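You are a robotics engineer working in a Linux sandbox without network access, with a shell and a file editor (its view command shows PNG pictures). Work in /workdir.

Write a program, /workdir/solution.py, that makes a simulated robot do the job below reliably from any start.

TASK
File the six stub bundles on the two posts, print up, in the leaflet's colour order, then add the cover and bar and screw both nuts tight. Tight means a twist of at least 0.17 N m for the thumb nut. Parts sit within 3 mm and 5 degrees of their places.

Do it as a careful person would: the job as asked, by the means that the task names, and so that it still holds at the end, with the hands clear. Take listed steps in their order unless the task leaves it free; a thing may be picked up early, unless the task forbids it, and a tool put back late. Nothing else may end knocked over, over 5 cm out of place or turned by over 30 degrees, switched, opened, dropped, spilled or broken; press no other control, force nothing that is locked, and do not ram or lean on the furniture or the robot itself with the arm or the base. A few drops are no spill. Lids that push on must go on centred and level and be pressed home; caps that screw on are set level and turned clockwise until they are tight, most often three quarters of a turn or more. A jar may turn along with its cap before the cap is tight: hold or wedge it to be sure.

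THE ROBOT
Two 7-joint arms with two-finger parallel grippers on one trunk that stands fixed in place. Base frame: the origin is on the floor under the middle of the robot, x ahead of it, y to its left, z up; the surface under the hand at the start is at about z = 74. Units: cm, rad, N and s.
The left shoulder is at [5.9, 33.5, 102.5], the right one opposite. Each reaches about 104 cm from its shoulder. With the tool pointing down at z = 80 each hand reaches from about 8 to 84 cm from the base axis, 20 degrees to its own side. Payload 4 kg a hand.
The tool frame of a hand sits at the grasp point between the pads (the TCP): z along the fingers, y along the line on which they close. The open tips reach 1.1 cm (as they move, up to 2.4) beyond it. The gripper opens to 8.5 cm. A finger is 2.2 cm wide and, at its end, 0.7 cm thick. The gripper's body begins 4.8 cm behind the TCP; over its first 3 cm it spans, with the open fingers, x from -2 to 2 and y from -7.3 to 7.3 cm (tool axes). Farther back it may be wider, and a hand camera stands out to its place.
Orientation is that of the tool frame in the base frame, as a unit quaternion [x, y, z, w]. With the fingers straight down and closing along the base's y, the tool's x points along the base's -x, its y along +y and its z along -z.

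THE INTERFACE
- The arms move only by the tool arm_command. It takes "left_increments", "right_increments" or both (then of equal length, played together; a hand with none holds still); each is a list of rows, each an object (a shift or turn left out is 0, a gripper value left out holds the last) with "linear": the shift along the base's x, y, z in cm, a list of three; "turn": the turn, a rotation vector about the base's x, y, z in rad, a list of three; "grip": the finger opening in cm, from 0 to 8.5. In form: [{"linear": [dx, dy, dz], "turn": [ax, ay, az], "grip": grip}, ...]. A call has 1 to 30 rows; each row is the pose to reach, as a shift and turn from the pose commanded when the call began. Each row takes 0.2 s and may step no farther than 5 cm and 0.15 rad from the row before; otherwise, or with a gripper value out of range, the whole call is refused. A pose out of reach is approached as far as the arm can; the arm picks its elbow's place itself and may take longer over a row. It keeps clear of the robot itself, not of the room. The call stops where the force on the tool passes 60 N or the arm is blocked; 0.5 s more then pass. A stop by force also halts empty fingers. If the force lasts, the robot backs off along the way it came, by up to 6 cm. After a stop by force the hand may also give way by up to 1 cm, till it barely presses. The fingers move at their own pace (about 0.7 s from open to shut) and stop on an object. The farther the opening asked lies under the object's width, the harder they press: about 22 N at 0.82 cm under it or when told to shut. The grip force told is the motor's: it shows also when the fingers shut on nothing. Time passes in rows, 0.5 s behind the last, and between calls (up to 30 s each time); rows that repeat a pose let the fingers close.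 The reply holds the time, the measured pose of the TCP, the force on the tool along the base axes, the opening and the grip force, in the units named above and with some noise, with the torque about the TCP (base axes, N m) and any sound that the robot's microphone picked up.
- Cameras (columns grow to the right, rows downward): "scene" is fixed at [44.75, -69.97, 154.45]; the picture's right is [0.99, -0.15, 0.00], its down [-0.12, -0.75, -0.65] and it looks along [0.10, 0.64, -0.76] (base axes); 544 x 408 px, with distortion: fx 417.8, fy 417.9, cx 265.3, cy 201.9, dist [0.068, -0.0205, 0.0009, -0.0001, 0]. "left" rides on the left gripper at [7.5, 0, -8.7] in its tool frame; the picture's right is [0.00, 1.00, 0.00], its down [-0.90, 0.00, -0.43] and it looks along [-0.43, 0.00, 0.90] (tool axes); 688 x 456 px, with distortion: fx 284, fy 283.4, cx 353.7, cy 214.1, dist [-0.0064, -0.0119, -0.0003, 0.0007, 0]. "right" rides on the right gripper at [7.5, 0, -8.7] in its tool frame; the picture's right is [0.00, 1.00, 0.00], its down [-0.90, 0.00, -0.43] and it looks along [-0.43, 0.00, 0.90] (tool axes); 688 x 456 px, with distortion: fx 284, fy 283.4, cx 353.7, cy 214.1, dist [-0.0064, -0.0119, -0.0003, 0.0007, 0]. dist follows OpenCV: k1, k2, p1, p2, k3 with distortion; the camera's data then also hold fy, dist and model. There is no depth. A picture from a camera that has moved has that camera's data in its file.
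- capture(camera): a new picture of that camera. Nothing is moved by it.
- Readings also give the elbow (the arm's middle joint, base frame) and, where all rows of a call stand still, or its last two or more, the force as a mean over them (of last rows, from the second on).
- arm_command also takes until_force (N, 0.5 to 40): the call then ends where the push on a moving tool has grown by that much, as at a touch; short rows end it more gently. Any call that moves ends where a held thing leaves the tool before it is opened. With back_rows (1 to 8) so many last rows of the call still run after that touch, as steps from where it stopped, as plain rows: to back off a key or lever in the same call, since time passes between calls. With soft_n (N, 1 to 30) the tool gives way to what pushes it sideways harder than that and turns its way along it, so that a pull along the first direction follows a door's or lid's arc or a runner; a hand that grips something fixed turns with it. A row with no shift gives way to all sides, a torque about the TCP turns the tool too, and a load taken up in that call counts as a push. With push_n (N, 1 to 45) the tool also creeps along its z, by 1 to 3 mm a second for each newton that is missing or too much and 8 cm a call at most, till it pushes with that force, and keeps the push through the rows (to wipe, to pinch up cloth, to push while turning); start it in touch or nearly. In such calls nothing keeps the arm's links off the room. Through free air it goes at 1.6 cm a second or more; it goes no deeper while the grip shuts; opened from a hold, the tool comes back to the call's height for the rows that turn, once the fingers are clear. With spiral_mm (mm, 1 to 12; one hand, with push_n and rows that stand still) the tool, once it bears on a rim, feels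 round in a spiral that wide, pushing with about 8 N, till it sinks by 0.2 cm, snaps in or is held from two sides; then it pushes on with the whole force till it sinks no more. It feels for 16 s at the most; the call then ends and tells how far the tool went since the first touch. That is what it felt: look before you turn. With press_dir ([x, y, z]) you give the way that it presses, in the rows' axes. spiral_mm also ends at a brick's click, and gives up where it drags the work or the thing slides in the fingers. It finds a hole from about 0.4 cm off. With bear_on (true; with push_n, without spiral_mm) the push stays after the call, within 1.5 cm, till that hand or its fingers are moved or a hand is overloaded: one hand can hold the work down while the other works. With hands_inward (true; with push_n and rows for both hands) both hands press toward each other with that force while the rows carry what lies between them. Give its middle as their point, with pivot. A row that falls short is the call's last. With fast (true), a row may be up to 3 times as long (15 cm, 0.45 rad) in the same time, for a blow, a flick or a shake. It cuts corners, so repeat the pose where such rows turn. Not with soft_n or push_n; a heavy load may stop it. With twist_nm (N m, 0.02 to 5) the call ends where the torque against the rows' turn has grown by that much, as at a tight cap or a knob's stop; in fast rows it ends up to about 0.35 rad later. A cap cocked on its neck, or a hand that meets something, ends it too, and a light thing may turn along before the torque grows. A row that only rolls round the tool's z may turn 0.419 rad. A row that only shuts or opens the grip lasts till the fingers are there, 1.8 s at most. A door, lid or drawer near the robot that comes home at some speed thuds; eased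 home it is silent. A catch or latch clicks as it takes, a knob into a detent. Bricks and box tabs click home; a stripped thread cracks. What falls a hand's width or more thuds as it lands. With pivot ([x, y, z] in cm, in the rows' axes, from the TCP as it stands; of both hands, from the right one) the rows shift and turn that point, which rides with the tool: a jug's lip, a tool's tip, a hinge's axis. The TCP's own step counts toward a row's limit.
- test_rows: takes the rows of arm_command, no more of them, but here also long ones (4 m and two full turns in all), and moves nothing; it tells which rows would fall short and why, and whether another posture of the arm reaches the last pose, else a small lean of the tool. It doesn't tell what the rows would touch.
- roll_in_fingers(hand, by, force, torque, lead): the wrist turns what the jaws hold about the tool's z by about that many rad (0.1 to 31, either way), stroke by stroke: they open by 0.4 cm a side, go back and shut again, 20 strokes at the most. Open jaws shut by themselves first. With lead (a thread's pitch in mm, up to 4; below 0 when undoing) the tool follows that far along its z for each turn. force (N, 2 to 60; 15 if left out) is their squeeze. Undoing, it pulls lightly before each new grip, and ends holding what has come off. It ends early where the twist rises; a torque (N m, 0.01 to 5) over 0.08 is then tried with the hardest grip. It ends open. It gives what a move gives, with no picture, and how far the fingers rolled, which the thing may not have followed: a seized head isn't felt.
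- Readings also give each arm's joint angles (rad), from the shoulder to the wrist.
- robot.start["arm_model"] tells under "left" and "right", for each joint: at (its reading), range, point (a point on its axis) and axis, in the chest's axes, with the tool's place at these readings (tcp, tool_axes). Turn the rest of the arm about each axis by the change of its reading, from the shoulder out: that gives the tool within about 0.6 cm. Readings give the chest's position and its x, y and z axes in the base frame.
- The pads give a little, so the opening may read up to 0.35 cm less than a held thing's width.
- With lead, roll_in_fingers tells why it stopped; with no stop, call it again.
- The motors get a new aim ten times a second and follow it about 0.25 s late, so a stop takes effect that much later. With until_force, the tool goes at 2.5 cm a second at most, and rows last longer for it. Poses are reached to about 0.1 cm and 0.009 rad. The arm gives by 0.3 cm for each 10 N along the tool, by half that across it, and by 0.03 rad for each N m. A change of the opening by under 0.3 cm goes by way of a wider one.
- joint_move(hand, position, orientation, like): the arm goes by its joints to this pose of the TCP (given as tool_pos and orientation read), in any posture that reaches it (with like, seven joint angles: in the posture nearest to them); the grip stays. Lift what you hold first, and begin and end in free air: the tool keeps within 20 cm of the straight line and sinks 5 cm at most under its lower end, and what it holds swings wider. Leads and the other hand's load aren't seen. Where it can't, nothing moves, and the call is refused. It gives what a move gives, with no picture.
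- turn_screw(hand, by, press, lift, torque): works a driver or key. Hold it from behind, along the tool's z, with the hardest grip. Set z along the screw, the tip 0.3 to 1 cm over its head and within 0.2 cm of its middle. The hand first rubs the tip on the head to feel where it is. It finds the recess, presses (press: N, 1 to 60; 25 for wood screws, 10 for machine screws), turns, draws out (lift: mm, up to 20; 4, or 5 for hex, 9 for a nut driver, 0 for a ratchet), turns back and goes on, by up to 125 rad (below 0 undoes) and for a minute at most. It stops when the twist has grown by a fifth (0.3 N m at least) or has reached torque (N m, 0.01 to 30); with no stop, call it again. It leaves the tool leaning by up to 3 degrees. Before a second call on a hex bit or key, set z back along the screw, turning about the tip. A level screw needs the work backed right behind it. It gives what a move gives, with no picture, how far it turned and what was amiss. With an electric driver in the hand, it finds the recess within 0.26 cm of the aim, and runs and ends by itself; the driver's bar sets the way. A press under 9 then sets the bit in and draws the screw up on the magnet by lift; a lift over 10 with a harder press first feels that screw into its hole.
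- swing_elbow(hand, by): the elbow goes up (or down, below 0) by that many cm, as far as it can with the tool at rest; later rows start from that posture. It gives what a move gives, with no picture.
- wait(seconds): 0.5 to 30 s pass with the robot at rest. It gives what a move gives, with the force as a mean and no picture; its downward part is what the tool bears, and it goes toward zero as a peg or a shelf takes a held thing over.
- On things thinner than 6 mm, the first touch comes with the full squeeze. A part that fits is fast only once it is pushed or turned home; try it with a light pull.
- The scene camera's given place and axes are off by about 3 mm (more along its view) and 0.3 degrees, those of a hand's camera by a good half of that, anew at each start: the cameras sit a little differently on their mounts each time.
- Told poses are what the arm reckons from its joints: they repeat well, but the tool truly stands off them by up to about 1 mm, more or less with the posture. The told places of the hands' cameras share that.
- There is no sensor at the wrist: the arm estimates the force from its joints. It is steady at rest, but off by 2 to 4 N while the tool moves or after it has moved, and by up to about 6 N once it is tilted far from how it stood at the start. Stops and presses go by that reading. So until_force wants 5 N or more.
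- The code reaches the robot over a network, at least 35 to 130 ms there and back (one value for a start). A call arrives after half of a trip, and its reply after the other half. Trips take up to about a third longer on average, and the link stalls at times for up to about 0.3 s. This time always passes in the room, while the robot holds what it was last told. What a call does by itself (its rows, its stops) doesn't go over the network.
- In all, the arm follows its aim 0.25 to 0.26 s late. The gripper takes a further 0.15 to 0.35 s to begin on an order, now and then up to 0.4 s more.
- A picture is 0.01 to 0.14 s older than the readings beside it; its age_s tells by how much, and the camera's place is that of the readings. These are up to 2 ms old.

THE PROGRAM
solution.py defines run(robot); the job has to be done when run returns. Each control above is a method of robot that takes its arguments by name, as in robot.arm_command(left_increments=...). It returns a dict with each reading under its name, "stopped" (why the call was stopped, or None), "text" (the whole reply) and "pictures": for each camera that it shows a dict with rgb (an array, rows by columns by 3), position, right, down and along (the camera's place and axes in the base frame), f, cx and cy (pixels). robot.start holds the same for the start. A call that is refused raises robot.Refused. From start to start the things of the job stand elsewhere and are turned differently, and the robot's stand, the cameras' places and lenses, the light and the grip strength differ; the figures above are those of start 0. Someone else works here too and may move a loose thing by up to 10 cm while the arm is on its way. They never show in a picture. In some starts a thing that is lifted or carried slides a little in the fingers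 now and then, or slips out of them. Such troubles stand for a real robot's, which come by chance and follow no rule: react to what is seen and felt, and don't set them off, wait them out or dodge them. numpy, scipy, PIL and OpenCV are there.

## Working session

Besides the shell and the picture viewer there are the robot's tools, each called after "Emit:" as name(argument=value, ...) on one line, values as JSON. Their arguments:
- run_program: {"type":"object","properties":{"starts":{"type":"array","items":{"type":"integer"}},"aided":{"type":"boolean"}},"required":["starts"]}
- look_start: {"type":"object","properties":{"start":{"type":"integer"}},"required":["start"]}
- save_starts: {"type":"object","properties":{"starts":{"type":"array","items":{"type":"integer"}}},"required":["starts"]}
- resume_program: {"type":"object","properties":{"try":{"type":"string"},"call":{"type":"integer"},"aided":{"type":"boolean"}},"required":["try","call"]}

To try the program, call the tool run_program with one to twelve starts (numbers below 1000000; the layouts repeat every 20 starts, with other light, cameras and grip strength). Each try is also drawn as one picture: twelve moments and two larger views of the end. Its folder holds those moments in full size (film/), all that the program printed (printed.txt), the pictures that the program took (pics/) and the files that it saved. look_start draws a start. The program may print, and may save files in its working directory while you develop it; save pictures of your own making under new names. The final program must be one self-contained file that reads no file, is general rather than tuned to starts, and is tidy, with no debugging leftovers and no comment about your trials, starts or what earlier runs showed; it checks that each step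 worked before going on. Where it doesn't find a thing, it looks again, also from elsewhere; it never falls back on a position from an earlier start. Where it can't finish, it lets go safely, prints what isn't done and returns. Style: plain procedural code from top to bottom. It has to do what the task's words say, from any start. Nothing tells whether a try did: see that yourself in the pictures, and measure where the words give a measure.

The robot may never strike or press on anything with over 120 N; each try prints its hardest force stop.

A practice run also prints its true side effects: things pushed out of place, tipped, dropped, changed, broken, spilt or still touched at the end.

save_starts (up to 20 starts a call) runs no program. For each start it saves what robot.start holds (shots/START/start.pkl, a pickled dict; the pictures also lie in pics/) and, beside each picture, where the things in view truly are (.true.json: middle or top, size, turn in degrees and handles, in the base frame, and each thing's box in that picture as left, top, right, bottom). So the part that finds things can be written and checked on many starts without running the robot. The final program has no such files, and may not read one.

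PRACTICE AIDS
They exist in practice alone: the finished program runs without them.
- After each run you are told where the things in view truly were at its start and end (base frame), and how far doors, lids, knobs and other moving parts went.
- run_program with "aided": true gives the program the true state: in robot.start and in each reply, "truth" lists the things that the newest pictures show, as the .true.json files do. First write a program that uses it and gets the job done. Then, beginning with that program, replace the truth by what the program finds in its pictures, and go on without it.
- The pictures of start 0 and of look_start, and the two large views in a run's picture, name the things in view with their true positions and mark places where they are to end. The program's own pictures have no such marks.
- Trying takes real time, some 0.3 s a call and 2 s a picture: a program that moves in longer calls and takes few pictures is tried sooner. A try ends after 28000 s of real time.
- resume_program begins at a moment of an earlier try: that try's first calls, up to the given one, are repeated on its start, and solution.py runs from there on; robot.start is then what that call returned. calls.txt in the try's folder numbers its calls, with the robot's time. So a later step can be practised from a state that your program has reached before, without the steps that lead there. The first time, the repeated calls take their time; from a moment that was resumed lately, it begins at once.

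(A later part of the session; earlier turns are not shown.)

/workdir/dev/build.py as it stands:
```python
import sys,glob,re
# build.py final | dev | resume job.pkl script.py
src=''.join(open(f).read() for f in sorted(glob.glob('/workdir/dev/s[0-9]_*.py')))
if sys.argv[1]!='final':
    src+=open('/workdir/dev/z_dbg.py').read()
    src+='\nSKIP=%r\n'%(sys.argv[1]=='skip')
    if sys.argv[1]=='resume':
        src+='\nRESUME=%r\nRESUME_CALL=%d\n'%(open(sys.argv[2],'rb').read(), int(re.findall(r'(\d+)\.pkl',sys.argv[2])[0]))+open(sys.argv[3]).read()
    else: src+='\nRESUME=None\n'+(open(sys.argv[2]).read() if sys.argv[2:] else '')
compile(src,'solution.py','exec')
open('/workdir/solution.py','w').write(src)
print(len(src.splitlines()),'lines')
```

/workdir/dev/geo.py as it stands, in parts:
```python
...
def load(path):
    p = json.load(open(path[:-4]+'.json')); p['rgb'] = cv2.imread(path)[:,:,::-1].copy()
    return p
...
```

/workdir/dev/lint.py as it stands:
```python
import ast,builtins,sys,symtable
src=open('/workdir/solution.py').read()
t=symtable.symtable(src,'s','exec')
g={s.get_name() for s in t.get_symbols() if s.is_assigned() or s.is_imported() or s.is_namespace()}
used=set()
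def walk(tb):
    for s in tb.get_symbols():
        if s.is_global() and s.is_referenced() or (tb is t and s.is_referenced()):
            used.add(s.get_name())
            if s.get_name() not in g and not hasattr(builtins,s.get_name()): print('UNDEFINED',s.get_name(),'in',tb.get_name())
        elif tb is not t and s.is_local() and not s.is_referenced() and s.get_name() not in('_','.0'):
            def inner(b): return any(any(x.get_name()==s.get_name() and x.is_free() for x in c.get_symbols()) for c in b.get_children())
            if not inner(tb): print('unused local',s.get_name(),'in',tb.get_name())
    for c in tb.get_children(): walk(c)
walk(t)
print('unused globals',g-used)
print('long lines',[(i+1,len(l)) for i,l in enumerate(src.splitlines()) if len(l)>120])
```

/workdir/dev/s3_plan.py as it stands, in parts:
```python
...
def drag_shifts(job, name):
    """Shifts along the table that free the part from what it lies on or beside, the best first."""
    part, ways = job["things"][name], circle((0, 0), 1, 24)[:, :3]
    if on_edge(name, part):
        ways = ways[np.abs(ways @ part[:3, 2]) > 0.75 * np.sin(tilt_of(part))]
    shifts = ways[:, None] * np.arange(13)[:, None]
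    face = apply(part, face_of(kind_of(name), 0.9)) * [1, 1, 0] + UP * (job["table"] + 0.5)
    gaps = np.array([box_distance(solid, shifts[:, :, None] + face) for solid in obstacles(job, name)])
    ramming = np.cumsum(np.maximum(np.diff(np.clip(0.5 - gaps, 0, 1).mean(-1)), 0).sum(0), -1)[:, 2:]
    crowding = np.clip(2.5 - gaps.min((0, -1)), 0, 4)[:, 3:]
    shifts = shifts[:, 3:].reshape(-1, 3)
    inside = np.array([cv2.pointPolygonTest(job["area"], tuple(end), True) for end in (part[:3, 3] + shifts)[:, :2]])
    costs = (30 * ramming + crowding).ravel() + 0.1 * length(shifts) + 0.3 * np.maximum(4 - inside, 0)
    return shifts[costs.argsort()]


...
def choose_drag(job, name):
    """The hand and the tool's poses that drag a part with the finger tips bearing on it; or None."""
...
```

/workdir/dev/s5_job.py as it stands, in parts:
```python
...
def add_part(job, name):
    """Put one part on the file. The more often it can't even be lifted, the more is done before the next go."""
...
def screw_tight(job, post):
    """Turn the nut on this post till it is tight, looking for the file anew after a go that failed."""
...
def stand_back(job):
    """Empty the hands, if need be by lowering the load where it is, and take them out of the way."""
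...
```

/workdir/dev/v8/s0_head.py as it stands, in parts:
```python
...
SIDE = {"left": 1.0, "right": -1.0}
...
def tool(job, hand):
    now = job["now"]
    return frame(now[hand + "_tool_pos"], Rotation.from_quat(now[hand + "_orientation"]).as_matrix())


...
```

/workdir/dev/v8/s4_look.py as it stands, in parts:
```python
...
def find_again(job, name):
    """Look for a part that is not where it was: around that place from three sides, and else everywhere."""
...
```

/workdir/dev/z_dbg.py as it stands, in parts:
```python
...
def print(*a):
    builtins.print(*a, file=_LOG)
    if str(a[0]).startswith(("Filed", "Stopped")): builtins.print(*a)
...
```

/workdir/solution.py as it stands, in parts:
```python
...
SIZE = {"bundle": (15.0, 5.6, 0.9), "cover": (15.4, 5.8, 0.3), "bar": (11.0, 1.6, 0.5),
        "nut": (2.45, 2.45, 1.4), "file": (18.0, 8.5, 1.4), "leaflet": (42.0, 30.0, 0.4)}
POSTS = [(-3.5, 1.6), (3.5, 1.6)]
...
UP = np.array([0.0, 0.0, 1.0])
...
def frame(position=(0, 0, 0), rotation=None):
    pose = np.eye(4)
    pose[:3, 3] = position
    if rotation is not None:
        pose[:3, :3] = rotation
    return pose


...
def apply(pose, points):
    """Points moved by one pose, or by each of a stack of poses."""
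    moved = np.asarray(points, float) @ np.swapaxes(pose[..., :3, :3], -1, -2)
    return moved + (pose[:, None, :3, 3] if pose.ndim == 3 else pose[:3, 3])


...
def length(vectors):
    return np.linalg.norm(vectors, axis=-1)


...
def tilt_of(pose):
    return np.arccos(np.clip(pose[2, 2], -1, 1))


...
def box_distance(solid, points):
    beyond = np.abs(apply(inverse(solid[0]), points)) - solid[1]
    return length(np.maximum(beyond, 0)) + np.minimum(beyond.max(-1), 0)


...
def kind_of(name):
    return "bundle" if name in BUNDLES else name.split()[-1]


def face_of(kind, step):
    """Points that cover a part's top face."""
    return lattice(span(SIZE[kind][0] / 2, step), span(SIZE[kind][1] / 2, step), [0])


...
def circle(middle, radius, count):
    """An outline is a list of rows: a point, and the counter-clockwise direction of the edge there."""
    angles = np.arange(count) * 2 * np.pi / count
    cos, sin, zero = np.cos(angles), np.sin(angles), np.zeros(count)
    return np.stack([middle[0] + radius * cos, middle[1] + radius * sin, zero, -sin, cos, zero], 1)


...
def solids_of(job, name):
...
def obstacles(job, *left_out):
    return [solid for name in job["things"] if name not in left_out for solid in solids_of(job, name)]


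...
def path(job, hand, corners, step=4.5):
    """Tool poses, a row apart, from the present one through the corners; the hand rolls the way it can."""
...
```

```bash
cd /workdir; sed -n 80,200p dev/z_dbg.py; ls runs/029_start226 | grep -v "^o[0-9]" | tr '\n' ' '; tail -3 runs/029_start226/calls.txt | cut -c1-200; grep -n "bar\|nut" runs/029_start226/log.txt | tail -40 | cut -c1-200
```

```text
def _a_fit_part(r, dt, view, name, guess, *a, **k):
    if _caller() in ("part_sightings", "adjust_camera", "borne_out", "<listcomp>"): return
    _log("fit_part", name, _p(r[0]), "b%.2f" % r[1], "moved %.2f" % apart(r[0], guess)[0], _near_truth(r[0]))
    _draw(view, outline(kind_of(name)), r[0], "part %s: %.2f" % (name, r[1]))


def _a_fit_file(r, dt, job, view, guess, *a, **k):
    if _caller() == "file_sightings": return
    _log("fit_file", _p(r[0]), "b%.2f" % r[1], "moved %.2f" % apart(r[0], guess)[0], _near_truth(r[0]))
    _draw(view, file_outline(job, view, r[0]), r[0], "file: %.2f" % r[1])


def _a_fit_load(r, dt, view, load, *a, **k):
    pose = view["tool"] @ load["held"]
    _log("fit_load", load["name"], "held", load["held"][:3, 3], np.degrees(turn_of(load["held"] @ frame(rotation=DOWN))), _p(pose), _near_truth(pose))
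    solids, view["solids"] = view["solids"], []
    _draw(view, outline(kind_of(load["name"])), pose, "load %s" % load["name"])
    view["solids"] = solids


def _dump(job, name):
    _log("=========== add_part", name)
    pickle.dump({k: v for k, v in job.items() if k != "robot"}, open("job_%03d.pkl" % _S["calls"], "wb"))


def _a_look(r, dt, job, hand):
    pickle.dump({"picture": r["lens"], "hand": hand, "truth": _S["truth"], "job": {k: v for k, v in job.items() if k != "robot" and k != "now"}, "now": {k: v for k, v in job["now"].items() if k != "pictures"}}, open("view_%03d.pkl" % _S["calls"], "wb"))


_wrap("fit_part", _a_fit_part)
_wrap("fit_file", _a_fit_file)
_wrap("fit_load", _a_fit_load)
_wrap("look", _a_look)
_wrap("add_part", before=_dump)
_wrap("screw_tight", before=_dump)
_wrap("best_sighting", lambda r, dt, job, views, name: _log("sighting", name, r is not None and _p(r), "%.1fs" % dt))
_wrap("read_leaflet", lambda r, dt, *a: _log("leaflet", r and (_p(r[0]), r[1])))
_wrap("feel_table", lambda r, dt, job, hand: _log("table", job["table"]))
_wrap("calibrate", lambda r, dt, job, hand: _log("calibration", hand, job["correction"][hand] * [1, 1, 1, 57.3, 57.3, 57.3, 100, 1, 1]))
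_wrap("choose_grasp", lambda r, dt, job, name, part: _log("no grasp", name, "%.1fs" % dt) if not r else _log("grasp", name, r[0], r[1][:3, 3], "lean", np.degrees(lean_and_yaw(r[1])[0]), "yaw %.0f" % np.degrees(lean_and_yaw(r[1])[1]), "%.1fs" % dt))
_wrap("lies_at", lambda r, dt, job, view, name, seat: (r or abs(yaw_of(seat)) < 0.01) and (_log("lies_at", name, r, _near_truth(job["things"]["file"] @ seat)), _draw(view, rim(kind_of(name)), job["things"]["file"] @ seat, "lies %s: %s" % (name, r))))
_wrap("ink_share", lambda r, dt, *a: _log("ink %.3f" % r))
_wrap("feel_down", lambda r, dt, *a: _log("felt %.2f" % r, _caller()))
_wrap("sighting_from_around", lambda r, dt, job, views, name: (_log("AROUND", name, r is not None and (_p(r), _near_truth(r))), [_draw(v, rim(kind_of(name)), r, "around %s" % name) for v in views if r is not None]))
_wrap("choose_drag", lambda r, dt, job, name: _log("DRAG", name, r and (r[0], r[1][0][:3, 3], r[1][-1][:3, 3]), "%.1fs" % dt))
_wrap("choose_shove", lambda r, dt, job, name: _log("SHOVE", name, r and (r[0], r[1][0][:3, 3], r[1][-1][:3, 3]), "%.1fs" % dt))
_wrap("turn_over", before=lambda job, load: _log("TURN OVER", load["name"]))
_wrap("askew_sighting", lambda r, dt, job, views, name: (_log("ASKEW", name, r is not None and _p(r), "%.1fs" % dt),))
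_wrap("adjust_camera", lambda r, dt, *a: r or _log("ADJUST FAILED"))
_run = run


def run(robot):
    robot = _Robot(robot)
    if SKIP: globals()["screw_tight"] = lambda job, post: None
    if not RESUME:
        _run(robot)
    else:
        job = pickle.loads(RESUME)
        job["robot"], job["now"] = robot, (robot.start if "right_tool_pos" in robot.start else job["now"])
        _S["calls"] = RESUME_CALL
        resumed(job)
    _log("END")
calls.txt film film.png job_108.pkl job_140.pkl job_157.pkl job_175.pkl job_195.pkl job_215.pkl job_251.pkl job_268.pkl job_307.pkl job_325.pkl log.txt pics printed.txt solution.py view_004.pkl view_006.pkl view_008.pkl view_010.pkl view_013.pkl view_015.pkl view_017.pkl view_022.pkl view_024.pkl view_026.pkl view_028.pkl view_030.pkl view_033.pkl view_035.pkl view_037.pkl view_040.pkl view_042.pkl view_044.pkl view_047.pkl view_049.pkl view_051.pkl view_053.pkl view_055.pkl view_058.pkl view_060.pkl view_062.pkl view_065.pkl view_067.pkl view_069.pkl view_072.pkl view_074.pkl view_076.pkl view_078.pkl view_080.pkl view_083.pkl view_085.pkl view_087.pkl view_089.pkl view_091.pkl view_094.pkl view_096.pkl view_098.pkl view_102.pkl view_104.pkl view_106.pkl view_108.pkl view_111.pkl view_116.pkl view_118.pkl view_120.pkl view_122.pkl view_124.pkl view_129.pkl view_133.pkl view_140.pkl view_142.pkl view_147.pkl view_150.pkl view_157.pkl view_159.pkl view_164.pkl view_167.pkl view_175.pkl view_179.pkl view_184.pkl view_187.pkl view_195.pkl view_197.pkl view_202.pkl view_205.pkl view_215.pkl view_218.pkl view_223.pkl view_228.pkl view_230.pkl view_232.pkl view_234.pkl view_236.pkl view_241.pkl view_244.pkl view_251.pkl view_254.pkl view_258.pkl view_261.pkl view_268.pkl view_270.pkl view_281.pkl view_286.pkl view_289.pkl view_307.pkl view_309.pkl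 view_314.pkl view_317.pkl view_322.pkl view_325.pkl view_327.pkl view_332.pkl view_335.pkl view_341.pkl view_344.pkl 343 530.0 s arm_command
344 530.1 s capture
345 532.8 s arm_command
21:[17 28s] sighting bar (81.62 22.03 75.60 y114.0 t0.1) 3.5s
22:[17 28s] sighting first nut (44.16 -3.11 75.38 y-0.0 t0.0) 0.7s
23:[17 28s] sighting second nut (49.91 -9.01 75.37 y3.2 t0.0) 0.5s
100:[106 175s] sighting bar (81.93 21.97 75.57 y114.1 t0.0) 14.2s
101:[106 175s] sighting first nut (44.29 -3.31 75.41 y-0.0 t0.0) 0.7s
102:[106 175s] sighting second nut (50.10 -9.23 75.40 y0.7 t0.0) 0.6s
308:[268 436s] =========== add_part bar
309:[268 436s] grasp bar left [81.97 21.88 77.52] lean [-15.69  -7.02   0.  ] yaw 114 0.3s
311:[270 441s] fit_part bar (81.79 22.07 75.71 y114.2 t0.0) b0.99 moved 0.17 TRUE clamp  [81.8, 22.0] top75.7 y-66.0 t0
312:[270 441s] grasp bar left [81.56 21.97 77.16] lean [ 3.52 -7.84  0.  ] yaw 114 0.2s
322:[279 455s] grasp bar left [58.06 18.   76.44] lean [ 0. -0.  0.] yaw 120 0.0s
324:[281 456s] fit_part bar (58.11 17.85 74.48 y120.3 t0.0) b0.80 moved 0.17 TRUE clamp  [58.1, 17.9] top74.5 y-60.0 t0
325:[281 456s] grasp bar left [58.11 17.85 76.44] lean [ 0. -0.  0.] yaw 120 0.0s
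330:[286 462s] fit_load bar held [-0.14  0.02  1.95] [0.16 0.24 0.09] (58.07 17.99 74.52 y120.2 t0.2) TRUE clamp  [58.1, 17.9] top74.5 y-60.0 t0
333:[289 467s] fit_load bar held [-0.21  0.02  1.97] [0.15 0.47 0.1 ] (34.99 22.25 84.83 y-157.7 t0.1) TRUE clamp  [35.1, 22.3] top84.9 y22.0 t0
352:[307 486s] lies_at bar True TRUE clamp  [42.6, 15.1] top81.9 y22.0 t1
353:[307 486s] =========== add_part first nut
354:[307 486s] grasp first nut left [44.29 -3.31 76.52] lean [ 0. -0.  0.] yaw 150 0.1s
356:[309 489s] fit_part first nut (44.27 -3.23 75.51 y0.0 t0.0) b1.00 moved 0.12 TRUE thumb  [44.3, -3.2] top75.4 y151.0 t0
357:[309 489s] grasp first nut left [44.27 -3.23 76.52] lean [ 0. -0.  0.] yaw 150 0.1s
362:[314 495s] fit_load first nut held [-0.08  0.02  1.06] [  0.05   0.18 150.34] (44.21 -3.21 75.45 y0.0 t0.1) TRUE thumb  [44.3, -3.2] top75.4 y151.0 t1
365:[317 499s] fit_load first nut held [-0.08  0.01  1.07] [  0.09   0.22 150.34] (34.52 21.61 85.85 y21.5 t0.3) TRUE thumb  [34.6, 21.6] top85.9 y173.0 t1
371:[322 505s] fit_load first nut held [-0.08  0.01  1.07] [  0.03   0.16 150.34] (45.74 16.29 83.45 y21.5 t0.3) TRUE thumb  [45.8, 16.3] top83.4 y173.0 t0
374:[325 507s] lies_at first nut True TRUE thumb  [45.8, 16.3] top83.4 y173.0 t0
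375:[325 507s] =========== add_part second nut
376:[325 507s] grasp second nut left [50.1  -9.23 76.52] lean [ 0. -0.  0.] yaw 151 0.1s
378:[327 509s] fit_part second nut (50.11 -9.15 75.49 y0.7 t0.0) b1.00 moved 0.11 TRUE thumb  [50.1, -9.1] top75.4 y74.0 t0
379:[327 509s] grasp second nut left [50.11 -9.15 76.52] lean [ 0. -0.  0.] yaw 151 0.1s
384:[332 517s] fit_load second nut held [-0.05  0.02  1.08] [  0.58   0.01 150.08] (50.01 -9.15 75.44 y0.7 t0.0) TRUE thumb  [50.1, -9.2] top75.4 y84.0 t1
387:[335 521s] fit_load second nut held [-0.04  0.02  1.08] [  0.67   0.03 150.08] (34.55 21.49 85.81 y21.8 t0.1) TRUE thumb  [34.6, 21.5] top85.8 y105.0 t0
394:[341 528s] fit_load second nut held [-0.05  0.02  1.08] [  0.64   0.02 150.08] (39.24 13.65 83.46 y21.7 t0.1) TRUE thumb  [39.3, 13.6] top83.4 y105.0 t0
397:[344 530s] lies_at second nut True TRUE thumb  [39.3, 13.6] top83.4 y105.0 t0
398:Stopped: a nut did not come tight. Not on the file: nothing. Nuts not tight: 2.
```

```bash
cd /workdir; sed -n 333,352p runs/029_start226/log.txt | cut -c1-200; cat dev/t24.py | head -40
```

```text
[289 467s] fit_load bar held [-0.21  0.02  1.97] [0.15 0.47 0.1 ] (34.99 22.25 84.83 y-157.7 t0.1) TRUE clamp  [35.1, 22.3] top84.9 y22.0 t0
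[289 467s] fit_file (41.97 16.52 75.52 y-158.5 t0.0) b0.67 moved 0.12 TRUE two-po [42.0, 16.5] top82.8 y-158.0 t0
    . 290 carry>find_posts l [42.79, 15.06, 86.74] w1.61 g29 F[1.7, 0.6, -1.6] Tz-0.05 q7=-0.42 468.1s  
    . 291 find_posts>centre_on l [42.74, 15.15, 85.61] w1.61 g30 F[-2.1, 0.5, 0.0] Tz0.09 q7=-0.38 469.1s  
    . 292 carry>find_posts l [42.71, 15.08, 84.58] w1.61 g29 F[-2.4, -0.4, -0.7] Tz0.12 q7=-0.37 471.3s  
    . 293 carry>slide_down l [42.7, 15.09, 83.87] w1.61 g30 F[-1.5, 1.7, -0.7] Tz0.15 q7=-0.38 472.9s stopped in row 4 (left hand): touch; the commanded pose now lies on the row's line, as far along a
    . 294 carry>slide_down l [42.7, 15.12, 83.87] w1.61 g29 F[-2.2, 1.5, 0.7] Tz0.11 q7=-0.36 474.1s stopped in row 2 (left hand): touch; the commanded pose now lies on the row's line, as far along as
    . 295 carry>slide_down l [42.72, 15.07, 83.99] w1.61 g29 F[-3.2, -1.0, -1.7] Tz0.03 q7=-0.36 474.8s  
    . 296 carry>slide_down l [42.76, 15.04, 83.85] w1.61 g29 F[-2.3, -0.2, 10.4] Tz0.02 q7=-0.36 475.8s  
    . 297 carry>slide_down l [42.76, 15.04, 83.85] w1.61 g29 F[-1.7, -0.8, 6.1] Tz0.02 q7=-0.37 476.6s  
    . 298 carry>slide_down l [42.76, 15.03, 83.85] w1.61 g30 F[-1.5, -0.7, 0.0] Tz0.01 q7=-0.38 477.9s stopped in row 2 (left hand): touch; the commanded pose now lies on the row's line, as far along 
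    . 299 carry>slide_down l [42.7, 15.12, 84.01] w1.61 g29 F[-1.3, -1.5, -2.6] Tz-0.04 q7=-0.38 478.7s  
    . 300 carry>slide_down l [42.71, 15.12, 83.87] w1.61 g30 F[-0.2, -0.3, 0.6] Tz0.05 q7=-0.37 480.0s stopped in row 2 (left hand): touch; the commanded pose now lies on the row's line, as far along 
    . 301 carry>slide_down l [42.71, 15.13, 83.98] w1.61 g29 F[-2.1, -3.7, -3.9] Tz0.06 q7=-0.37 480.8s  
    . 302 carry>slide_down l [42.73, 15.13, 83.86] w1.61 g29 F[-3.2, -1.1, 0.6] Tz0.02 q7=-0.37 482.1s stopped in row 2 (left hand): touch; the commanded pose now lies on the row's line, as far along 
    . 303 carry>slide_down l [42.7, 15.12, 83.94] w1.61 g29 F[-3.8, -2.5, -3.1] Tz0.07 q7=-0.38 482.9s  
    . 304 carry>slide_down l [42.72, 15.14, 83.84] w1.61 g29 F[-6.4, -2.1, 8.4] Tz0.08 q7=-0.37 483.9s  
    . 305 let_go>set_grip l [42.72, 15.14, 83.85] w2.91 g0 F[-0.8, 1.5, -1.9] Tz0.00 q7=-0.37 485.5s  
    . 306 carry>rise l [42.86, 15.38, 86.26] w2.91 g0 F[-1.4, 1.0, -0.8] Tz-0.05 q7=-0.41 486.5s  
[307 486s] lies_at bar True TRUE clamp  [42.6, 15.1] top81.9 y22.0 t1
import glob,re,sys,numpy as np,collections
C=collections.defaultdict(collections.Counter)
for f in sorted(glob.glob('/workdir/runs/0%s*_start*/log.txt'%(sys.argv[1] if sys.argv[1:] else '[12]'))):
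    L=open(f).read().splitlines(); name=None
    for i,l in enumerate(L):
        m=re.search(r'add_part (.*)',l)
        if m: name=m[1]
        if 'close_on' in l and 'pick_up' in L[i-1]:
            z=float(re.search(r'\[[-\d.]+, [-\d.]+, ([\d.]+)\]',l)[1])
            kind=name if name in('cover','bar') else 'nut' if 'nut' in name else 'bundle'
            where='table' if 'touch' in L[i-2] else 'raised'
            res='?'; n=0
            for k in L[i+1:]:
                n+=k.startswith('    .')
                if 'on purpose' in k or 'DROPPED' in k: res='purpose';break
                if k.startswith(name+':'): res=k.split(': ')[1][:22]+(' lift' if n==1 else '');break
                if 'let_go' in k: res='ok';break
            C[kind,where][res]+=1
for k in sorted(C): print(k,dict(C[k]))
```

```bash
cd /workdir/dev; cat > x10.py <<'EOF'

def resumed(job):
    job["aim"] = {hand: tool(job, hand) for hand in SIDE}
    if "second nut" in job["things"]:
        del job["things"]["second nut"]; job["stack"].append("second nut"); job["nutted"] = {0, 1}
    for post in (0, 1, 0, 1):
        screw_tight(job, post)
    print("Filed", job["tight"])
    stand_back(job)
EOF
python - <<'EOF'
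import pickle
d=pickle.load(open('/workdir/runs/029_start226/view_344.pkl','rb'))
job=d['job']; job['now']=d['now']; print(job['stack'], job['nutted'], list(job['things']))
pickle.dump(job,open('/tmp/job_344.pkl','wb'))
EOF
python build.py resume /tmp/job_344.pkl x10.py
```

```text
['blue', 'yellow', 'orange', 'green', 'pink', 'purple', 'cover', 'bar', 'first nut'] {0} ['leaflet', 'file', 'rest', 'second nut']
2019 lines
```

Emit:
resume_program(try="029_start226", call=344, aided=false)

```text
start 226: the program ran to its end; ended at 1018 s after 50 calls; force stops 0; side effects: none; picture: runs/030_start226/film.png
truly, at the start (base frame, cm): two-post bill file middle [42.0, 16.5, 78.4], turned -158.0 degrees; blue stub bundle middle [61.3, -34.0, 74.4], turned 21.0 degrees; yellow stub bundle middle [58.1, 12.2, 74.4], turned -79.0 degrees; orange stub bundle middle [67.3, -13.4, 74.4], turned -128.0 degrees; green stub bundle middle [61.3, 33.5, 74.4], turned -106.0 degrees; pink stub bundle middle [39.2, 39.5, 74.4], turned -114.0 degrees; purple stub bundle middle [44.7, -31.3, 74.4], turned -100.0 degrees; red file cover middle [75.4, 19.1, 75.3], turned -66.0 degrees; clamp bar middle [81.8, 22.0, 75.4], turned -66.0 degrees; thumb nut middle [50.1, -9.1, 74.7], turned 74.0 degrees; thumb nut middle [44.3, -3.2, 74.7], turned 151.0 degrees
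truly, at the end (base frame, cm): two-post bill file middle [42.0, 16.4, 78.4], turned -158.0 degrees; blue stub bundle middle [42.0, 16.5, 75.8], turned -158.0 degrees; yellow stub bundle middle [42.0, 16.4, 76.7], turned -158.0 degrees; orange stub bundle middle [42.0, 16.3, 77.6], turned -158.0 degrees; green stub bundle middle [42.0, 16.3, 78.5], turned -158.0 degrees; pink stub bundle middle [42.0, 16.3, 79.4], turned -158.0 degrees; purple stub bundle middle [41.9, 16.4, 80.3], turned -158.0 degrees; red file cover middle [42.0, 16.3, 80.9], turned -158.0 degrees; clamp bar middle [42.6, 15.0, 81.3], turned 22.0 degrees; thumb nut middle [39.3, 13.6, 82.2], turned -65.0 degrees; thumb nut middle [45.8, 16.2, 82.2], turned 60.0 degrees
Filed {0, 1}
```

```bash
cd /workdir; grep -n "DRAG\|SHOVE\|ASKEW\|AROUND" runs/029_start231/log.txt | cut -c1-190 | head -30; grep -l "DRAG" runs/*/log.txt | tr '\n' ' '
```

```text
112:[98 174s] ASKEW yellow (68.03 -13.43 79.09 y155.7 t89.2) 0.5s
113:[98 174s] AROUND yellow ('(67.99 -13.40 79.14 y155.7 t89.8)', 'TRUE yellow [67.8, -13.8] top81.9 y-24.0 t90')
115:[98 174s] DRAG yellow ('right', array([ 67.81, -13.82,  84.32]), array([71.81, -6.9 , 84.32])) 0.4s
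126:[109 197s] ASKEW yellow (67.59 -14.27 78.96 y-25.7 t87.5) 0.6s
127:[109 197s] AROUND yellow ('(67.59 -14.27 78.96 y-25.7 t87.5)', 'TRUE blue s [67.7, -13.9] top76.3 y-33.0 t0')
132:[115 204s] ASKEW yellow (67.50 -14.31 78.92 y-25.6 t86.7) 0.5s
133:[115 204s] AROUND yellow ('(67.55 -14.26 79.14 y-25.8 t87.9)', 'TRUE blue s [67.7, -13.9] top76.3 y-33.0 t0')
135:[115 204s] DRAG yellow ('right', array([ 67.78, -13.76,  84.31]), array([71.78, -6.83, 84.31])) 0.4s
146:[126 228s] ASKEW yellow (67.58 -14.30 78.94 y-25.8 t87.3) 0.6s
147:[126 228s] AROUND yellow ('(67.58 -14.30 78.94 y-25.8 t87.3)', 'TRUE blue s [67.7, -13.9] top76.3 y-33.0 t0')
152:[132 235s] ASKEW yellow (68.10 -13.21 78.97 y154.1 t87.1) 0.5s
153:[132 235s] AROUND yellow ('(67.90 -13.27 79.24 y153.9 t89.9)', 'TRUE yellow [67.8, -13.8] top81.9 y-26.0 t90')
155:[132 235s] DRAG yellow ('right', array([ 67.7 , -13.68,  84.43]), array([71.2 , -7.62, 84.43])) 0.4s
166:[143 259s] ASKEW yellow (67.59 -14.29 78.95 y-26.1 t88.0) 0.5s
167:[143 259s] AROUND yellow ('(67.61 -14.61 79.15 y-25.8 t81.3)', 'TRUE blue s [67.7, -13.9] top76.3 y-34.0 t0')
172:[149 266s] ASKEW yellow (68.04 -13.23 78.94 y153.8 t87.0) 0.6s
173:[149 266s] AROUND yellow ('(67.88 -13.24 79.15 y153.8 t89.2)', 'TRUE yellow [67.8, -13.8] top81.9 y-26.0 t90')
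175:[149 266s] DRAG yellow ('right', array([ 67.62, -13.65,  84.34]), array([71.12, -7.59, 84.34])) 0.4s
186:[160 289s] ASKEW yellow (67.61 -14.25 78.97 y-26.3 t88.1) 0.6s
187:[160 289s] AROUND yellow ('(67.66 -14.25 78.96 y-26.1 t89.6)', 'TRUE blue s [67.6, -13.9] top76.3 y-34.0 t0')
192:[166 296s] ASKEW yellow (68.08 -13.24 78.90 y153.5 t87.6) 0.6s
193:[166 296s] AROUND yellow ('(67.84 -13.20 79.10 y153.5 t89.1)', 'TRUE yellow [67.8, -13.8] top81.9 y-26.0 t90')
195:[166 296s] DRAG yellow ('right', array([ 67.61, -13.63,  84.28]), array([72.56, -8.68, 84.28])) 0.4s
206:[177 319s] ASKEW yellow (67.74 -14.27 78.87 y-26.5 t88.3) 0.5s
207:[177 319s] AROUND yellow ('(67.74 -14.27 78.87 y-26.5 t88.3)', 'TRUE blue s [67.6, -13.9] top76.3 y-34.0 t0')
212:[183 325s] ASKEW yellow (68.18 -13.28 79.01 y153.6 t87.5) 0.4s
213:[183 325s] AROUND yellow ('(68.10 -13.35 79.23 y153.3 t89.9)', 'TRUE yellow [68.0, -13.8] top81.9 y-27.0 t90')
215:[183 325s] DRAG yellow ('right', array([ 67.87, -13.74,  84.42]), array([72.82, -8.79, 84.42])) 0.3s
226:[194 348s] ASKEW yellow (67.83 -14.22 78.92 y-26.4 t88.6) 0.4s
227:[194 348s] AROUND yellow ('(67.83 -14.22 78.92 y-26.4 t88.6)', 'TRUE blue s [67.6, -13.9] top76.3 y-34.0 t0')
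runs/011_start124/log.txt runs/011_start133/log.txt runs/011_start134/log.txt runs/012_start133/log.txt runs/013_start120/log.txt runs/013_start141/log.txt runs/013_start142/log.txt runs/013_start144/log.txt runs/013_start145/log.txt runs/013_start146/log.txt runs/013_start148/log.txt runs/013_start151/log.txt runs/013_start152/log.txt runs/013_start157/log.txt runs/013_start158/log.txt runs/014_start161/log.txt runs/014_start163/log.txt runs/014_start165/log.txt runs/014_start170/log.txt runs/014_start176/log.txt runs/014_start178/log.txt runs/015_start158/log.txt runs/027_start225/log.txt runs/028_start231/log.txt runs/029_start231/log.txt 
```

```bash
cd /workdir/dev; mkdir -p v9; cp s?_*.py v9/; python - <<'EOF'
import re
p='/workdir/dev/s3_plan.py'
s=open(p).read()
old='''    face = apply(part, face_of(kind_of(name), 0.9)) * [1, 1, 0] + UP * (job["table"] + 0.5)
    gaps = np.array([box_distance(solid, shifts[:, :, None] + face) for solid in obstacles(job, name)])
'''
new='''    swept = shifts[:, :, None] + apply(part, face_of(kind, 0.9) - UP * SIZE[kind][2] / 2)
    from_posts = [box_distance(post, swept[:, 1:]) for post in solids_of(job, "file")[-len(POSTS):]]
    caught = np.minimum.accumulate(np.min(from_posts, (0, -1)), -1)[:, 2:] < 0.5
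    shadow = swept * [1, 1, 0] + UP * (job["table"] + 0.5)
    gaps = np.array([box_distance(solid, shadow) for solid in obstacles(job, name)])
'''
assert old in s
s=s.replace(old,new)
old='''    part, ways = job["things"][name], circle((0, 0), 1, 24)[:, :3]
'''
new='''    kind, part, ways = kind_of(name), job["things"][name], circle((0, 0), 1, 24)[:, :3]
'''
assert old in s
s=s.replace(old,new)
old='''    costs = (30 * ramming + crowding).ravel() + 0.1 * length(shifts) + 0.3 * np.maximum(4 - inside, 0)
'''
new='''    costs = (30 * ramming + 20 * caught + crowding).ravel() + 0.1 * length(shifts) + 0.3 * np.maximum(4 - inside, 0)
'''
assert old in s
s=s.replace(old,new)
open(p,'w').write(s)
EOF
python build.py final; python lint.py | grep -v "unused local"
cat > t28.py <<'EOF'
import sys,re,glob,pickle,numpy as np,os
sys.path.insert(0,'/workdir')
import solution as S
np.set_printoptions(precision=1,suppress=True)
for f in sorted(glob.glob('/workdir/runs/0*_start*/log.txt')):
    L=open(f).read().splitlines(); n=0
    for i,l in enumerate(L):
        m=re.match(r'\[(\d+) \d+s\] DRAG (.*?) (\(|None)',l)
        if not m: continue
        n+=1
        if n>3: break
        call=int(m[1]); name=m[2]
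        # the first view after the drag holds the job with the shifted part
        vs=sorted((int(re.findall(r'(\d+)\.pkl',v)[0]),v) for v in glob.glob(os.path.dirname(f)+'/view_*.pkl'))
        vs=[v for c,v in vs if c>call]
        arr=re.findall(r'array\(\[(.*?)\]\)',l)
        if not vs or not arr: continue
        a,b=[np.array([float(x) for x in t.split(',')]) for t in arr]
        d=pickle.load(open(vs[0],'rb')); job=d['job']; job['now']=d['now']
        if name not in job['things']: continue
        job.setdefault('unreached',[]); job.setdefault('nutted',set())
        job['things'][name]=S.frame((a-b)*[1,1,0])@job['things'][name]
        try:
            r=S.choose_drag(job,name)
        except Exception as e:
            print(f,call,'ERR',repr(e)); continue
        part=job['things'][name]
        print(f[14:26],call,name,'tilt %.0f z %.1f'%(np.degrees(S.tilt_of(part)),part[2,3]),'old',(b-a)[:2],'new',r and (r[1][-1]-r[1][0])[:2,3])
EOF
python t28.py
```

```text
1864 lines
unused globals {'run'}
long lines []
014_start161 179 pink tilt 0 z 75.0 old [-74.2   2.8] new None
014_start161 300 purple tilt 0 z 75.0 old [-73.   14.9] new None
014_start161 382 cover tilt 12 z 75.2 old [-71.9   6.1] new None
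014_start163 156 pink tilt 0 z 75.0 old [-38.2  -8.8] new [ -6.  -10.4]
014_start163 179 pink tilt 0 z 75.0 old [-38.1  -8.7] new [-8.5 -8.5]
014_start163 259 purple tilt 0 z 75.0 old [-31.1 -17.9] new [ 0. -9.]
014_start165 257 purple tilt 0 z 74.9 old [-74.3   3. ] new None
014_start165 357 cover tilt 15 z 75.0 old [-78.   15.8] new None
014_start165 367 cover tilt 0 z 74.3 old [-69.3  15.9] new None
014_start170 249 purple tilt 0 z 75.0 old [-69.1  -0.6] new None
014_start170 382 cover tilt 0 z 74.4 old [-67.9  12.6] new None
014_start170 393 cover tilt 0 z 74.4 old [-69.1  17.2] new None
014_start176 162 pink tilt 0 z 74.9 old [-44.4  12.6] new None
014_start176 244 purple tilt 0 z 74.9 old [-52.4  19.7] new None
014_start176 366 cover tilt 16 z 75.1 old [-50.8  17.6] new None
014_start178 246 purple tilt 0 z 74.9 old [-58.   26.4] new None
014_start178 339 cover tilt 0 z 74.3 old [-57.   26.1] new None
029_start231 98 yellow tilt 90 z 79.1 old [4.  6.9] new [-4.  -6.9]
029_start231 115 yellow tilt 88 z 79.1 old [4.  6.9] new [-4.  -6.9]
029_start231 132 yellow tilt 90 z 79.2 old [3.5 6.1] new [-4.  -6.9]
```

```bash
cd /workdir/dev; grep -h "DRAG\|SHOVE" ../runs/027_start225/log.txt ../runs/028_start231/log.txt ../runs/015_start158/log.txt | cut -c1-150 | head; cat > x11.py <<'EOF'

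def resumed(job):
    job["aim"] = {hand: tool(job, hand) for hand in SIDE}
    find_again(job, "yellow")
    add_part(job, "yellow")
    print("Filed", job["stack"])
    stand_back(job)
EOF
python - <<'EOF'
import pickle
d=pickle.load(open('/workdir/runs/029_start231/view_098.pkl','rb'))
job=d['job']; job['now']=d['now']; print(job['stack'], job['nutted'], list(job['things']))
pickle.dump(job,open('/tmp/job_098.pkl','wb'))
EOF
python build.py resume /tmp/job_098.pkl x11.py
```

```text
[303 472s] DRAG bar None 3.1s
[303 472s] SHOVE bar ('left', array([93.74, 26.25, 76.64]), array([89.89, 14.91, 76.57])) 9.5s
[314 508s] DRAG bar None 2.5s
[322 526s] DRAG bar None 2.6s
[344 572s] DRAG bar None 2.7s
[352 594s] DRAG bar None 2.6s
[352 594s] SHOVE bar ('right', array([86.56,  0.97, 76.75]), array([88.57, 12.18, 76.73])) 5.7s
[365 634s] DRAG bar None 3.1s
[365 634s] SHOVE bar ('left', array([96.25, 24.98, 76.71]), array([90.57, 14.77, 76.66])) 10.7s
[376 671s] DRAG bar None 2.7s
['blue'] set() ['leaflet', 'file', 'green', 'orange', 'pink', 'purple', 'yellow', 'rest', 'cover', 'bar', 'first nut', 'second nut']
2020 lines
```

Emit:
resume_program(try="029_start231", call=98, aided=false)

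```text
start 231: the program ran to its end; ended at 298 s after 69 calls; force stops 0; side effects: none; picture: runs/031_start231/film.png
truly, at the start (base frame, cm): two-post bill file middle [67.6, -13.9, 78.4], turned -32.0 degrees; blue stub bundle middle [49.5, -44.6, 74.4], turned 1.0 degrees; yellow stub bundle middle [57.9, 5.5, 74.4], turned -102.0 degrees; orange stub bundle middle [46.8, -12.7, 74.4], turned 178.0 degrees; green stub bundle middle [78.2, 24.7, 74.4], turned 9.0 degrees; pink stub bundle middle [56.4, 24.2, 74.4], turned 115.0 degrees; purple stub bundle middle [42.2, -30.3, 74.4], turned -100.0 degrees; red file cover middle [73.9, 8.5, 75.3], turned -74.0 degrees; clamp bar middle [80.7, 10.5, 75.4], turned -74.0 degrees; thumb nut middle [54.3, -31.0, 74.7], turned -97.0 degrees; thumb nut middle [69.2, -31.2, 74.7], turned 143.0 degrees; cover rest middle [76.6, 9.3, 74.6], turned -74.0 degrees
truly, at the end (base frame, cm): two-post bill file middle [67.6, -13.9, 78.4], turned -32.0 degrees; blue stub bundle middle [67.7, -13.8, 75.8], turned -32.0 degrees; yellow stub bundle middle [67.6, -14.0, 76.7], turned -32.0 degrees; orange stub bundle middle [46.8, -12.7, 74.4], turned 178.0 degrees; green stub bundle middle [78.2, 24.7, 74.4], turned 9.0 degrees; pink stub bundle middle [56.4, 24.2, 74.4], turned 115.0 degrees; purple stub bundle middle [42.2, -30.3, 74.4], turned -100.0 degrees; red file cover middle [73.9, 8.5, 75.3], turned -74.0 degrees; clamp bar middle [80.7, 10.5, 75.4], turned -74.0 degrees; thumb nut middle [54.3, -31.0, 74.7], turned -97.0 degrees; thumb nut middle [69.2, -31.2, 74.7], turned 143.0 degrees
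Filed ['blue', 'yellow']
```

```bash
cd /workdir/dev; python build.py final; python lint.py | grep -v "unused local"; cp ../solution.py final_032.py; mkdir -p v10; cp s?_*.py v10/; cat s4_look.py
```

```text
1864 lines
unused globals {'run'}
long lines []
# ---------------------------------------------------------------- finding things

def look_past(job, hand, *names):
    """A new view in which whatever lies behind the named things is ignored."""
    view = look(job, hand)
    view["solids"] = [solid for name in names if name in job["things"] for solid in solids_of(job, name)]
    return view


def find_leaflet(job):
    """Read the colour order, from as many places as it takes."""
    for hand, x, y, z, yaw in (("right", 64, -12, 108, 0.0), ("left", 64, 12, 108, 0.0), ("right", 68, -22, 104, -0.3),
                               ("left", 68, 22, 104, 0.3), ("right", 58, -5, 110, 0.0), ("left", 70, 0, 104, -0.1)):
        take_over(job, hand)
        travel(job, hand, tool_pose((x, y, z), yaw, turn(UP * yaw) @ [0, -0.78, 0]))
        reading = read_leaflet(look(job, hand), job["table"])
        if reading:
            job["things"]["leaflet"] = reading[0]
            return reading[1]
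    raise Trouble("the leaflet could not be read")


def levels(job, name):
    """The heights at which the part's top face may be: on the table, and at first, for some, on their rest."""
    lying = job["table"] + SIZE[kind_of(name)][2]
    return [lying, lying + REST_HEIGHT] if name in {"cover", "bar"} - job["handled"] else [lying]


def lies_level(job, name, pose):
    """Whether the thing lies flat at one of its levels; only a part that has been handled may lie on others."""
    heights = apply(pose, rim(kind_of(name))[:, :3])[:, 2]
    return np.ptp(heights) < 0.35 and (name not in job["handled"] or pose[2, 3] < levels(job, name)[0] + 0.6)


def ruled_out(job, name, pose):
    """Whether this place was searched in vain, or is that of the nut that is not being looked for."""
    places = [place[:3, 3] for place in job["searched"]]
    if kind_of(name) == "nut":
        places += [other[:3, 3] for thing, other in job["things"].items() if thing != name and kind_of(thing) == "nut"]
        places += [apply(job["things"]["file"], (*POSTS[post], POST_HEIGHT)) for post in job["nutted"]]
    return any(length(place - pose[:3, 3]) < 1.8 for place in places)


def file_sightings(job, view):
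    """The poses at which this view may show the file, each with the belief in it."""
    plates = plates_of(job["stack"])
    pile = stack_height(plates)
    for top in likely_places(view, plates[-1] if plates else "file", levels(job, "file")[0] + pile, 3):
        for guess in (top @ flat(z=-pile), top @ flat(z=-pile, yaw=np.pi)):
            pose, support = fit_file(job, view, guess, 1.0)
            if not plates:
                yield pose, support * min(1.0, 0.4 + post_support(job, view, pose))
            elif apart(pose, job["things"]["file"])[1] < np.pi / 2:
                yield pose, support


def part_sightings(job, view, name):
    """The poses at which this view may show the part, each with the belief in it."""
    for height in levels(job, name)[::-1]:
        for guess in likely_places(view, name, height, {"nut": 4, "bar": 6}.get(kind_of(name), 1)):
            if not ruled_out(job, name, guess):
                yield fit_part(view, name, guess)


def best_sighting(job, views, name):
    """The most credible pose of the thing in these views, or None; steep views count for more."""
    best, found = 0.5, None
    for view in views:
        for pose, belief in file_sightings(job, view) if name == "file" else part_sightings(job, view, name):
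            belief *= 0.7 + 0.3 * unit(camera_pose(view)[:3, 3] - pose[:3, 3])[2]
            belief *= 0.6 + 0.4 * visible(view, apply(pose, rim(kind_of(name))[:, :3])).mean()
            if belief > best:
                best, found = belief, pose
        if best > 0.9:
            break
    return found


def askew_sighting(job, views, name):
    """The pose of a part that may lie any way, on the table or on other things; or None."""
    supports = [box(flat(z=job["table"]), (400, 400, 10))] + obstacles(job, name)
    least, found = 0.6 if name == "bar" else 0.9, None
    for view in views:
        eye = camera_pose(view)[:3, 3]
        group = sorted(views, key=lambda other: length(camera_pose(other)[:3, 3] - eye))[:3]
        for pose, misfit in (bar_fits if name == "bar" else coloured_fits)(group, name, job["table"], supports):
            printed = box_distance(solids_of(job, "leaflet")[0], pose[:3, 3]) < 1.5
            if misfit < least and not printed and not ruled_out(job, name, pose):
                least, found = misfit, pose
        if least < 0.3:
            break
    return found


def survey(job, names):
    """Look over the table with both hands for the named things; gives those that were not found."""
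    rounds = [[(64, 14, 104, 0.05, 0.2), (41, 14, 108, 0.0, 0.0), (52, 38, 106, 0.6, 0.0)],
              [(66, 30, 96, 0.5, 0.25), (62, 4, 96, 0.5, 0.1), (40, 8, 100, 1.2, 0.0), (40, 40, 100, 1.6, 0.0)]]
    missing, views = list(names), []
    for stations, sighting in zip(rounds + [[]], (best_sighting, best_sighting, askew_sighting)):
        for hand, (x, y, z, yaw, lean) in itertools.product((job["hand"], OTHER[job["hand"]]), stations):
            take_over(job, hand)
            goal = tool_pose((x, SIDE[hand] * y, z), SIDE[hand] * yaw, (0, -lean, 0))
            travel(job, hand, within_reach(job, hand, goal), grip=8.5)
            views.insert(0, look_past(job, hand, *{"leaflet", "file"} - set(names)))
        for name in [name for name in missing if stations or name != "file"]:
            pose = sighting(job, views, name)
            if pose is not None:
                note(job, name, pose)
                missing.remove(name)
        if not missing:
            break
    return missing


def note(job, name, pose):
    """Remember where a thing is; one that is nearly level at a known height is taken to be just so."""
    if lies_level(job, name, pose):
        pose = flat(*pose[:2, 3], min(levels(job, name), key=lambda level: abs(level - pose[2, 3])), yaw_of(pose))
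        if name == "cover" and not on_table(job, name, pose):
            job["things"]["rest"] = pose @ flat(y=2.7, z=-SIZE["cover"][2])
    job["things"][name] = pose


def feel_table(job, hand):
    """Measure the table's height by touching a bare place."""
    places, room = free_places(job, "bare nut")
    start = tool(job, hand)
    costs = length(places[:, :3, 3] - start[:3, 3]) + 20 * np.maximum(0, 8 - room)
    goals = (tool_pose(place[:3, 3] + 2.5 * UP, lean_and_yaw(start)[1]) for place in places[costs.argsort()])
    goal = next((goal for goal in goals if reachable(job, hand, goal) and grasp_room(job, "bare nut", goal) > 2), None)
    if goal is None:
        return
    travel(job, hand, goal, grip=4.0)
    felt = feel_down(job, hand, 3.0)
    if abs(felt - job["table"]) < 0.7:
        job["things"] = {name: raised(pose, felt - job["table"]) for name, pose in job["things"].items()}
        job["table"] = felt
    rise(job, hand)


def calibrate(job, hand):
    """Find how the hand's camera truly sits, from views of the bundles at several turns of the hand."""
    handy = job["shoulder"][hand] + [42, -SIDE[hand] * 12, -28]
    stations = (1.7, 1, 7, 12.0), (1.5, 4, -9, 20.5), (0.0, -4, 0, 12.0), (-1.4, 4, 9, 20.5), (-1.5, 1, -7, 12.0)
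    for choice in (0, 0, 1, 2):
        take_over(job, hand)
        middles = np.array([job["things"][name][:3, 3] for name in BUNDLES])
        middle = middles[length(middles - handy).argsort()[choice]]
        ahead, sense = bearing(job, hand, middle) + np.pi, np.copysign(1, roll_of(job, hand))
        views = []
        for roll, *place in stations:
            goal = flat(*middle, ahead + sense * roll) @ frame(place, DOWN)
            travel(job, hand, within_reach(job, hand, goal), grip=8.5)
            views.append(look_past(job, hand, "leaflet", "file"))
        if adjust_camera(job, job["correction"][hand], views):
            return
        job["correction"][hand][:] = 0
        survey(job, BUNDLES)
    raise Trouble("the %s hand's camera could not be adjusted" % hand)


def adjust_camera(job, correction, views):
    """Fit the camera's correction, and the bundles' places with it, to the views; tells whether they all agree."""
    model, seen = rim("bundle"), []
    for view, (number, name) in itertools.product(views, enumerate(BUNDLES)):
        guess = job["things"][name]
        if (visible(view, apply(guess, model[:, :3])).mean() > 0.6
                and unit(camera_pose(view)[:3, 3] - guess[:3, 3])[2] > 0.55):
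            pose, belief = fit_part(view, name, guess, span(0.7, 0.7), room=1.5)
            if belief > 0.7:
                seen.append((view, number, trust(view, model, pose), find_edges(view, model, pose, 2.0)))
    if np.bincount([sighting[1] for sighting in seen], minlength=1).max() < len(views) - 1:
        return False
    # The unknowns: the camera's shift, turn, zoom and centre, the bias of edges, and each bundle's place.
    doubt = np.r_[0.3, 0.3, 0.5, [0.006] * 3, 0.01, 3.0, 3.0, 0.3, [2.0, 2.0, 0.2] * len(BUNDLES)]

    def errors(scaled):
        values = scaled * doubt
        correction[:] = values[:9]
        poses = [job["things"][name] @ flat(x, y, 0, yaw)
                 for name, (x, y, yaw) in zip(BUNDLES, values[10:].reshape(-1, 3))]
        misses = [(edge_errors(view, model, poses[number], edges) - values[9]) * edges[2] * weight
                  for view, number, weight, edges in seen]
        return np.concatenate(misses + [scaled])

    rough = least_squares(errors, np.zeros(len(doubt)), loss="soft_l1", f_scale=0.5).x
    misses = errors(least_squares(errors, rough, loss="cauchy", f_scale=0.8).x)[:-len(doubt)]
    return np.median(np.abs(misses).reshape(len(seen), -1), 1).max() < 0.5


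def look_at(job, name, spot):
    """A view of where the thing was, from a hand that has that place at this spot of its tool frame."""
    point = job["things"][name][:3, 3]
    hand = min(SIDE, key=lambda side: max(60, stretch(job, side, point)) + 8 * (side != job["hand"]))
    take_over(job, hand)
    rolls = np.clip(roll_of(job, hand), -2.4, 2.4), -2.4, 2.4, -1.2, 1.2, 0.0
    goals = [tool_pose(point, bearing(job, hand, point) + np.pi + roll) @ inverse(frame(spot)) for roll in rolls]
    goals = [within_reach(job, hand, goal, spot) for goal in goals]
    solids, balls = obstacles(job), hand_balls(8.5)
    best = max(goals, key=lambda goal: min(2.0, clearance(solids, balls, goal)) + reachable(job, hand, goal))
    travel(job, hand, best, grip=8.5)
    return look_past(job, hand, *{"leaflet", "file"} - {name})


def sighting_from_around(job, views, name):
    """The pose of the part, be it level or askew, that several near views agree on; or None."""
    fits = [(None, 0.0)]
    for sighting, belief in ((best_sighting, 0.6), (askew_sighting, 0.7)):
        guess = sighting(job, views, name)
        if guess is not None:
            fits += [(guess, belief), refine(views, rim(kind_of(name)), guess, [1.0, 1.0, 1.0, 0.15, 0.15, 0.2])]
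            if fits[-1][1] > 0.93:
                break
    return max(fits, key=lambda fit: fit[1])[0]


def find_again(job, name):
    """Look for a part that is not where it was: around that place from three sides, and else everywhere."""
    found = False
    for _ in range(5):
        before = job["things"][name]
        views = [look_at(job, name, spot) for spot in ((6, 0, 20), (3, 13, 17), (3, -13, 17))]
        pose = sighting_from_around(job, views, name)
        if pose is None:
            job["searched"].append(before)
        else:
            note(job, name, pose)
            found = lies_level(job, name, pose) or length((pose - before)[:2, 3]) < 7
        if found or (pose is None and survey(job, [name])):
            break
    job["searched"].clear()
    if not found:
        raise Trouble("it is nowhere to be seen")


def sight_file(job, view):
    """Refresh the file's pose from a near view; tells whether it showed where it was expected."""
    file, belief = fit_file(job, view, job["things"]["file"], 0.7)
    if belief > 0.55:
        note(job, "file", file)
    return belief > 0.55


def examine_file(job):
    """Make sure of the file's place and of the side that its posts are on; gives a near view of it."""
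    for again in (False, True):
        view = look_at(job, "file", (3, 0, 13))
        pose = best_sighting(job, [view], "file")
        if pose is not None:
            note(job, "file", pose)
        if pose is not None or sight_file(job, view) or again or survey(job, ["file"]):
            return view
```

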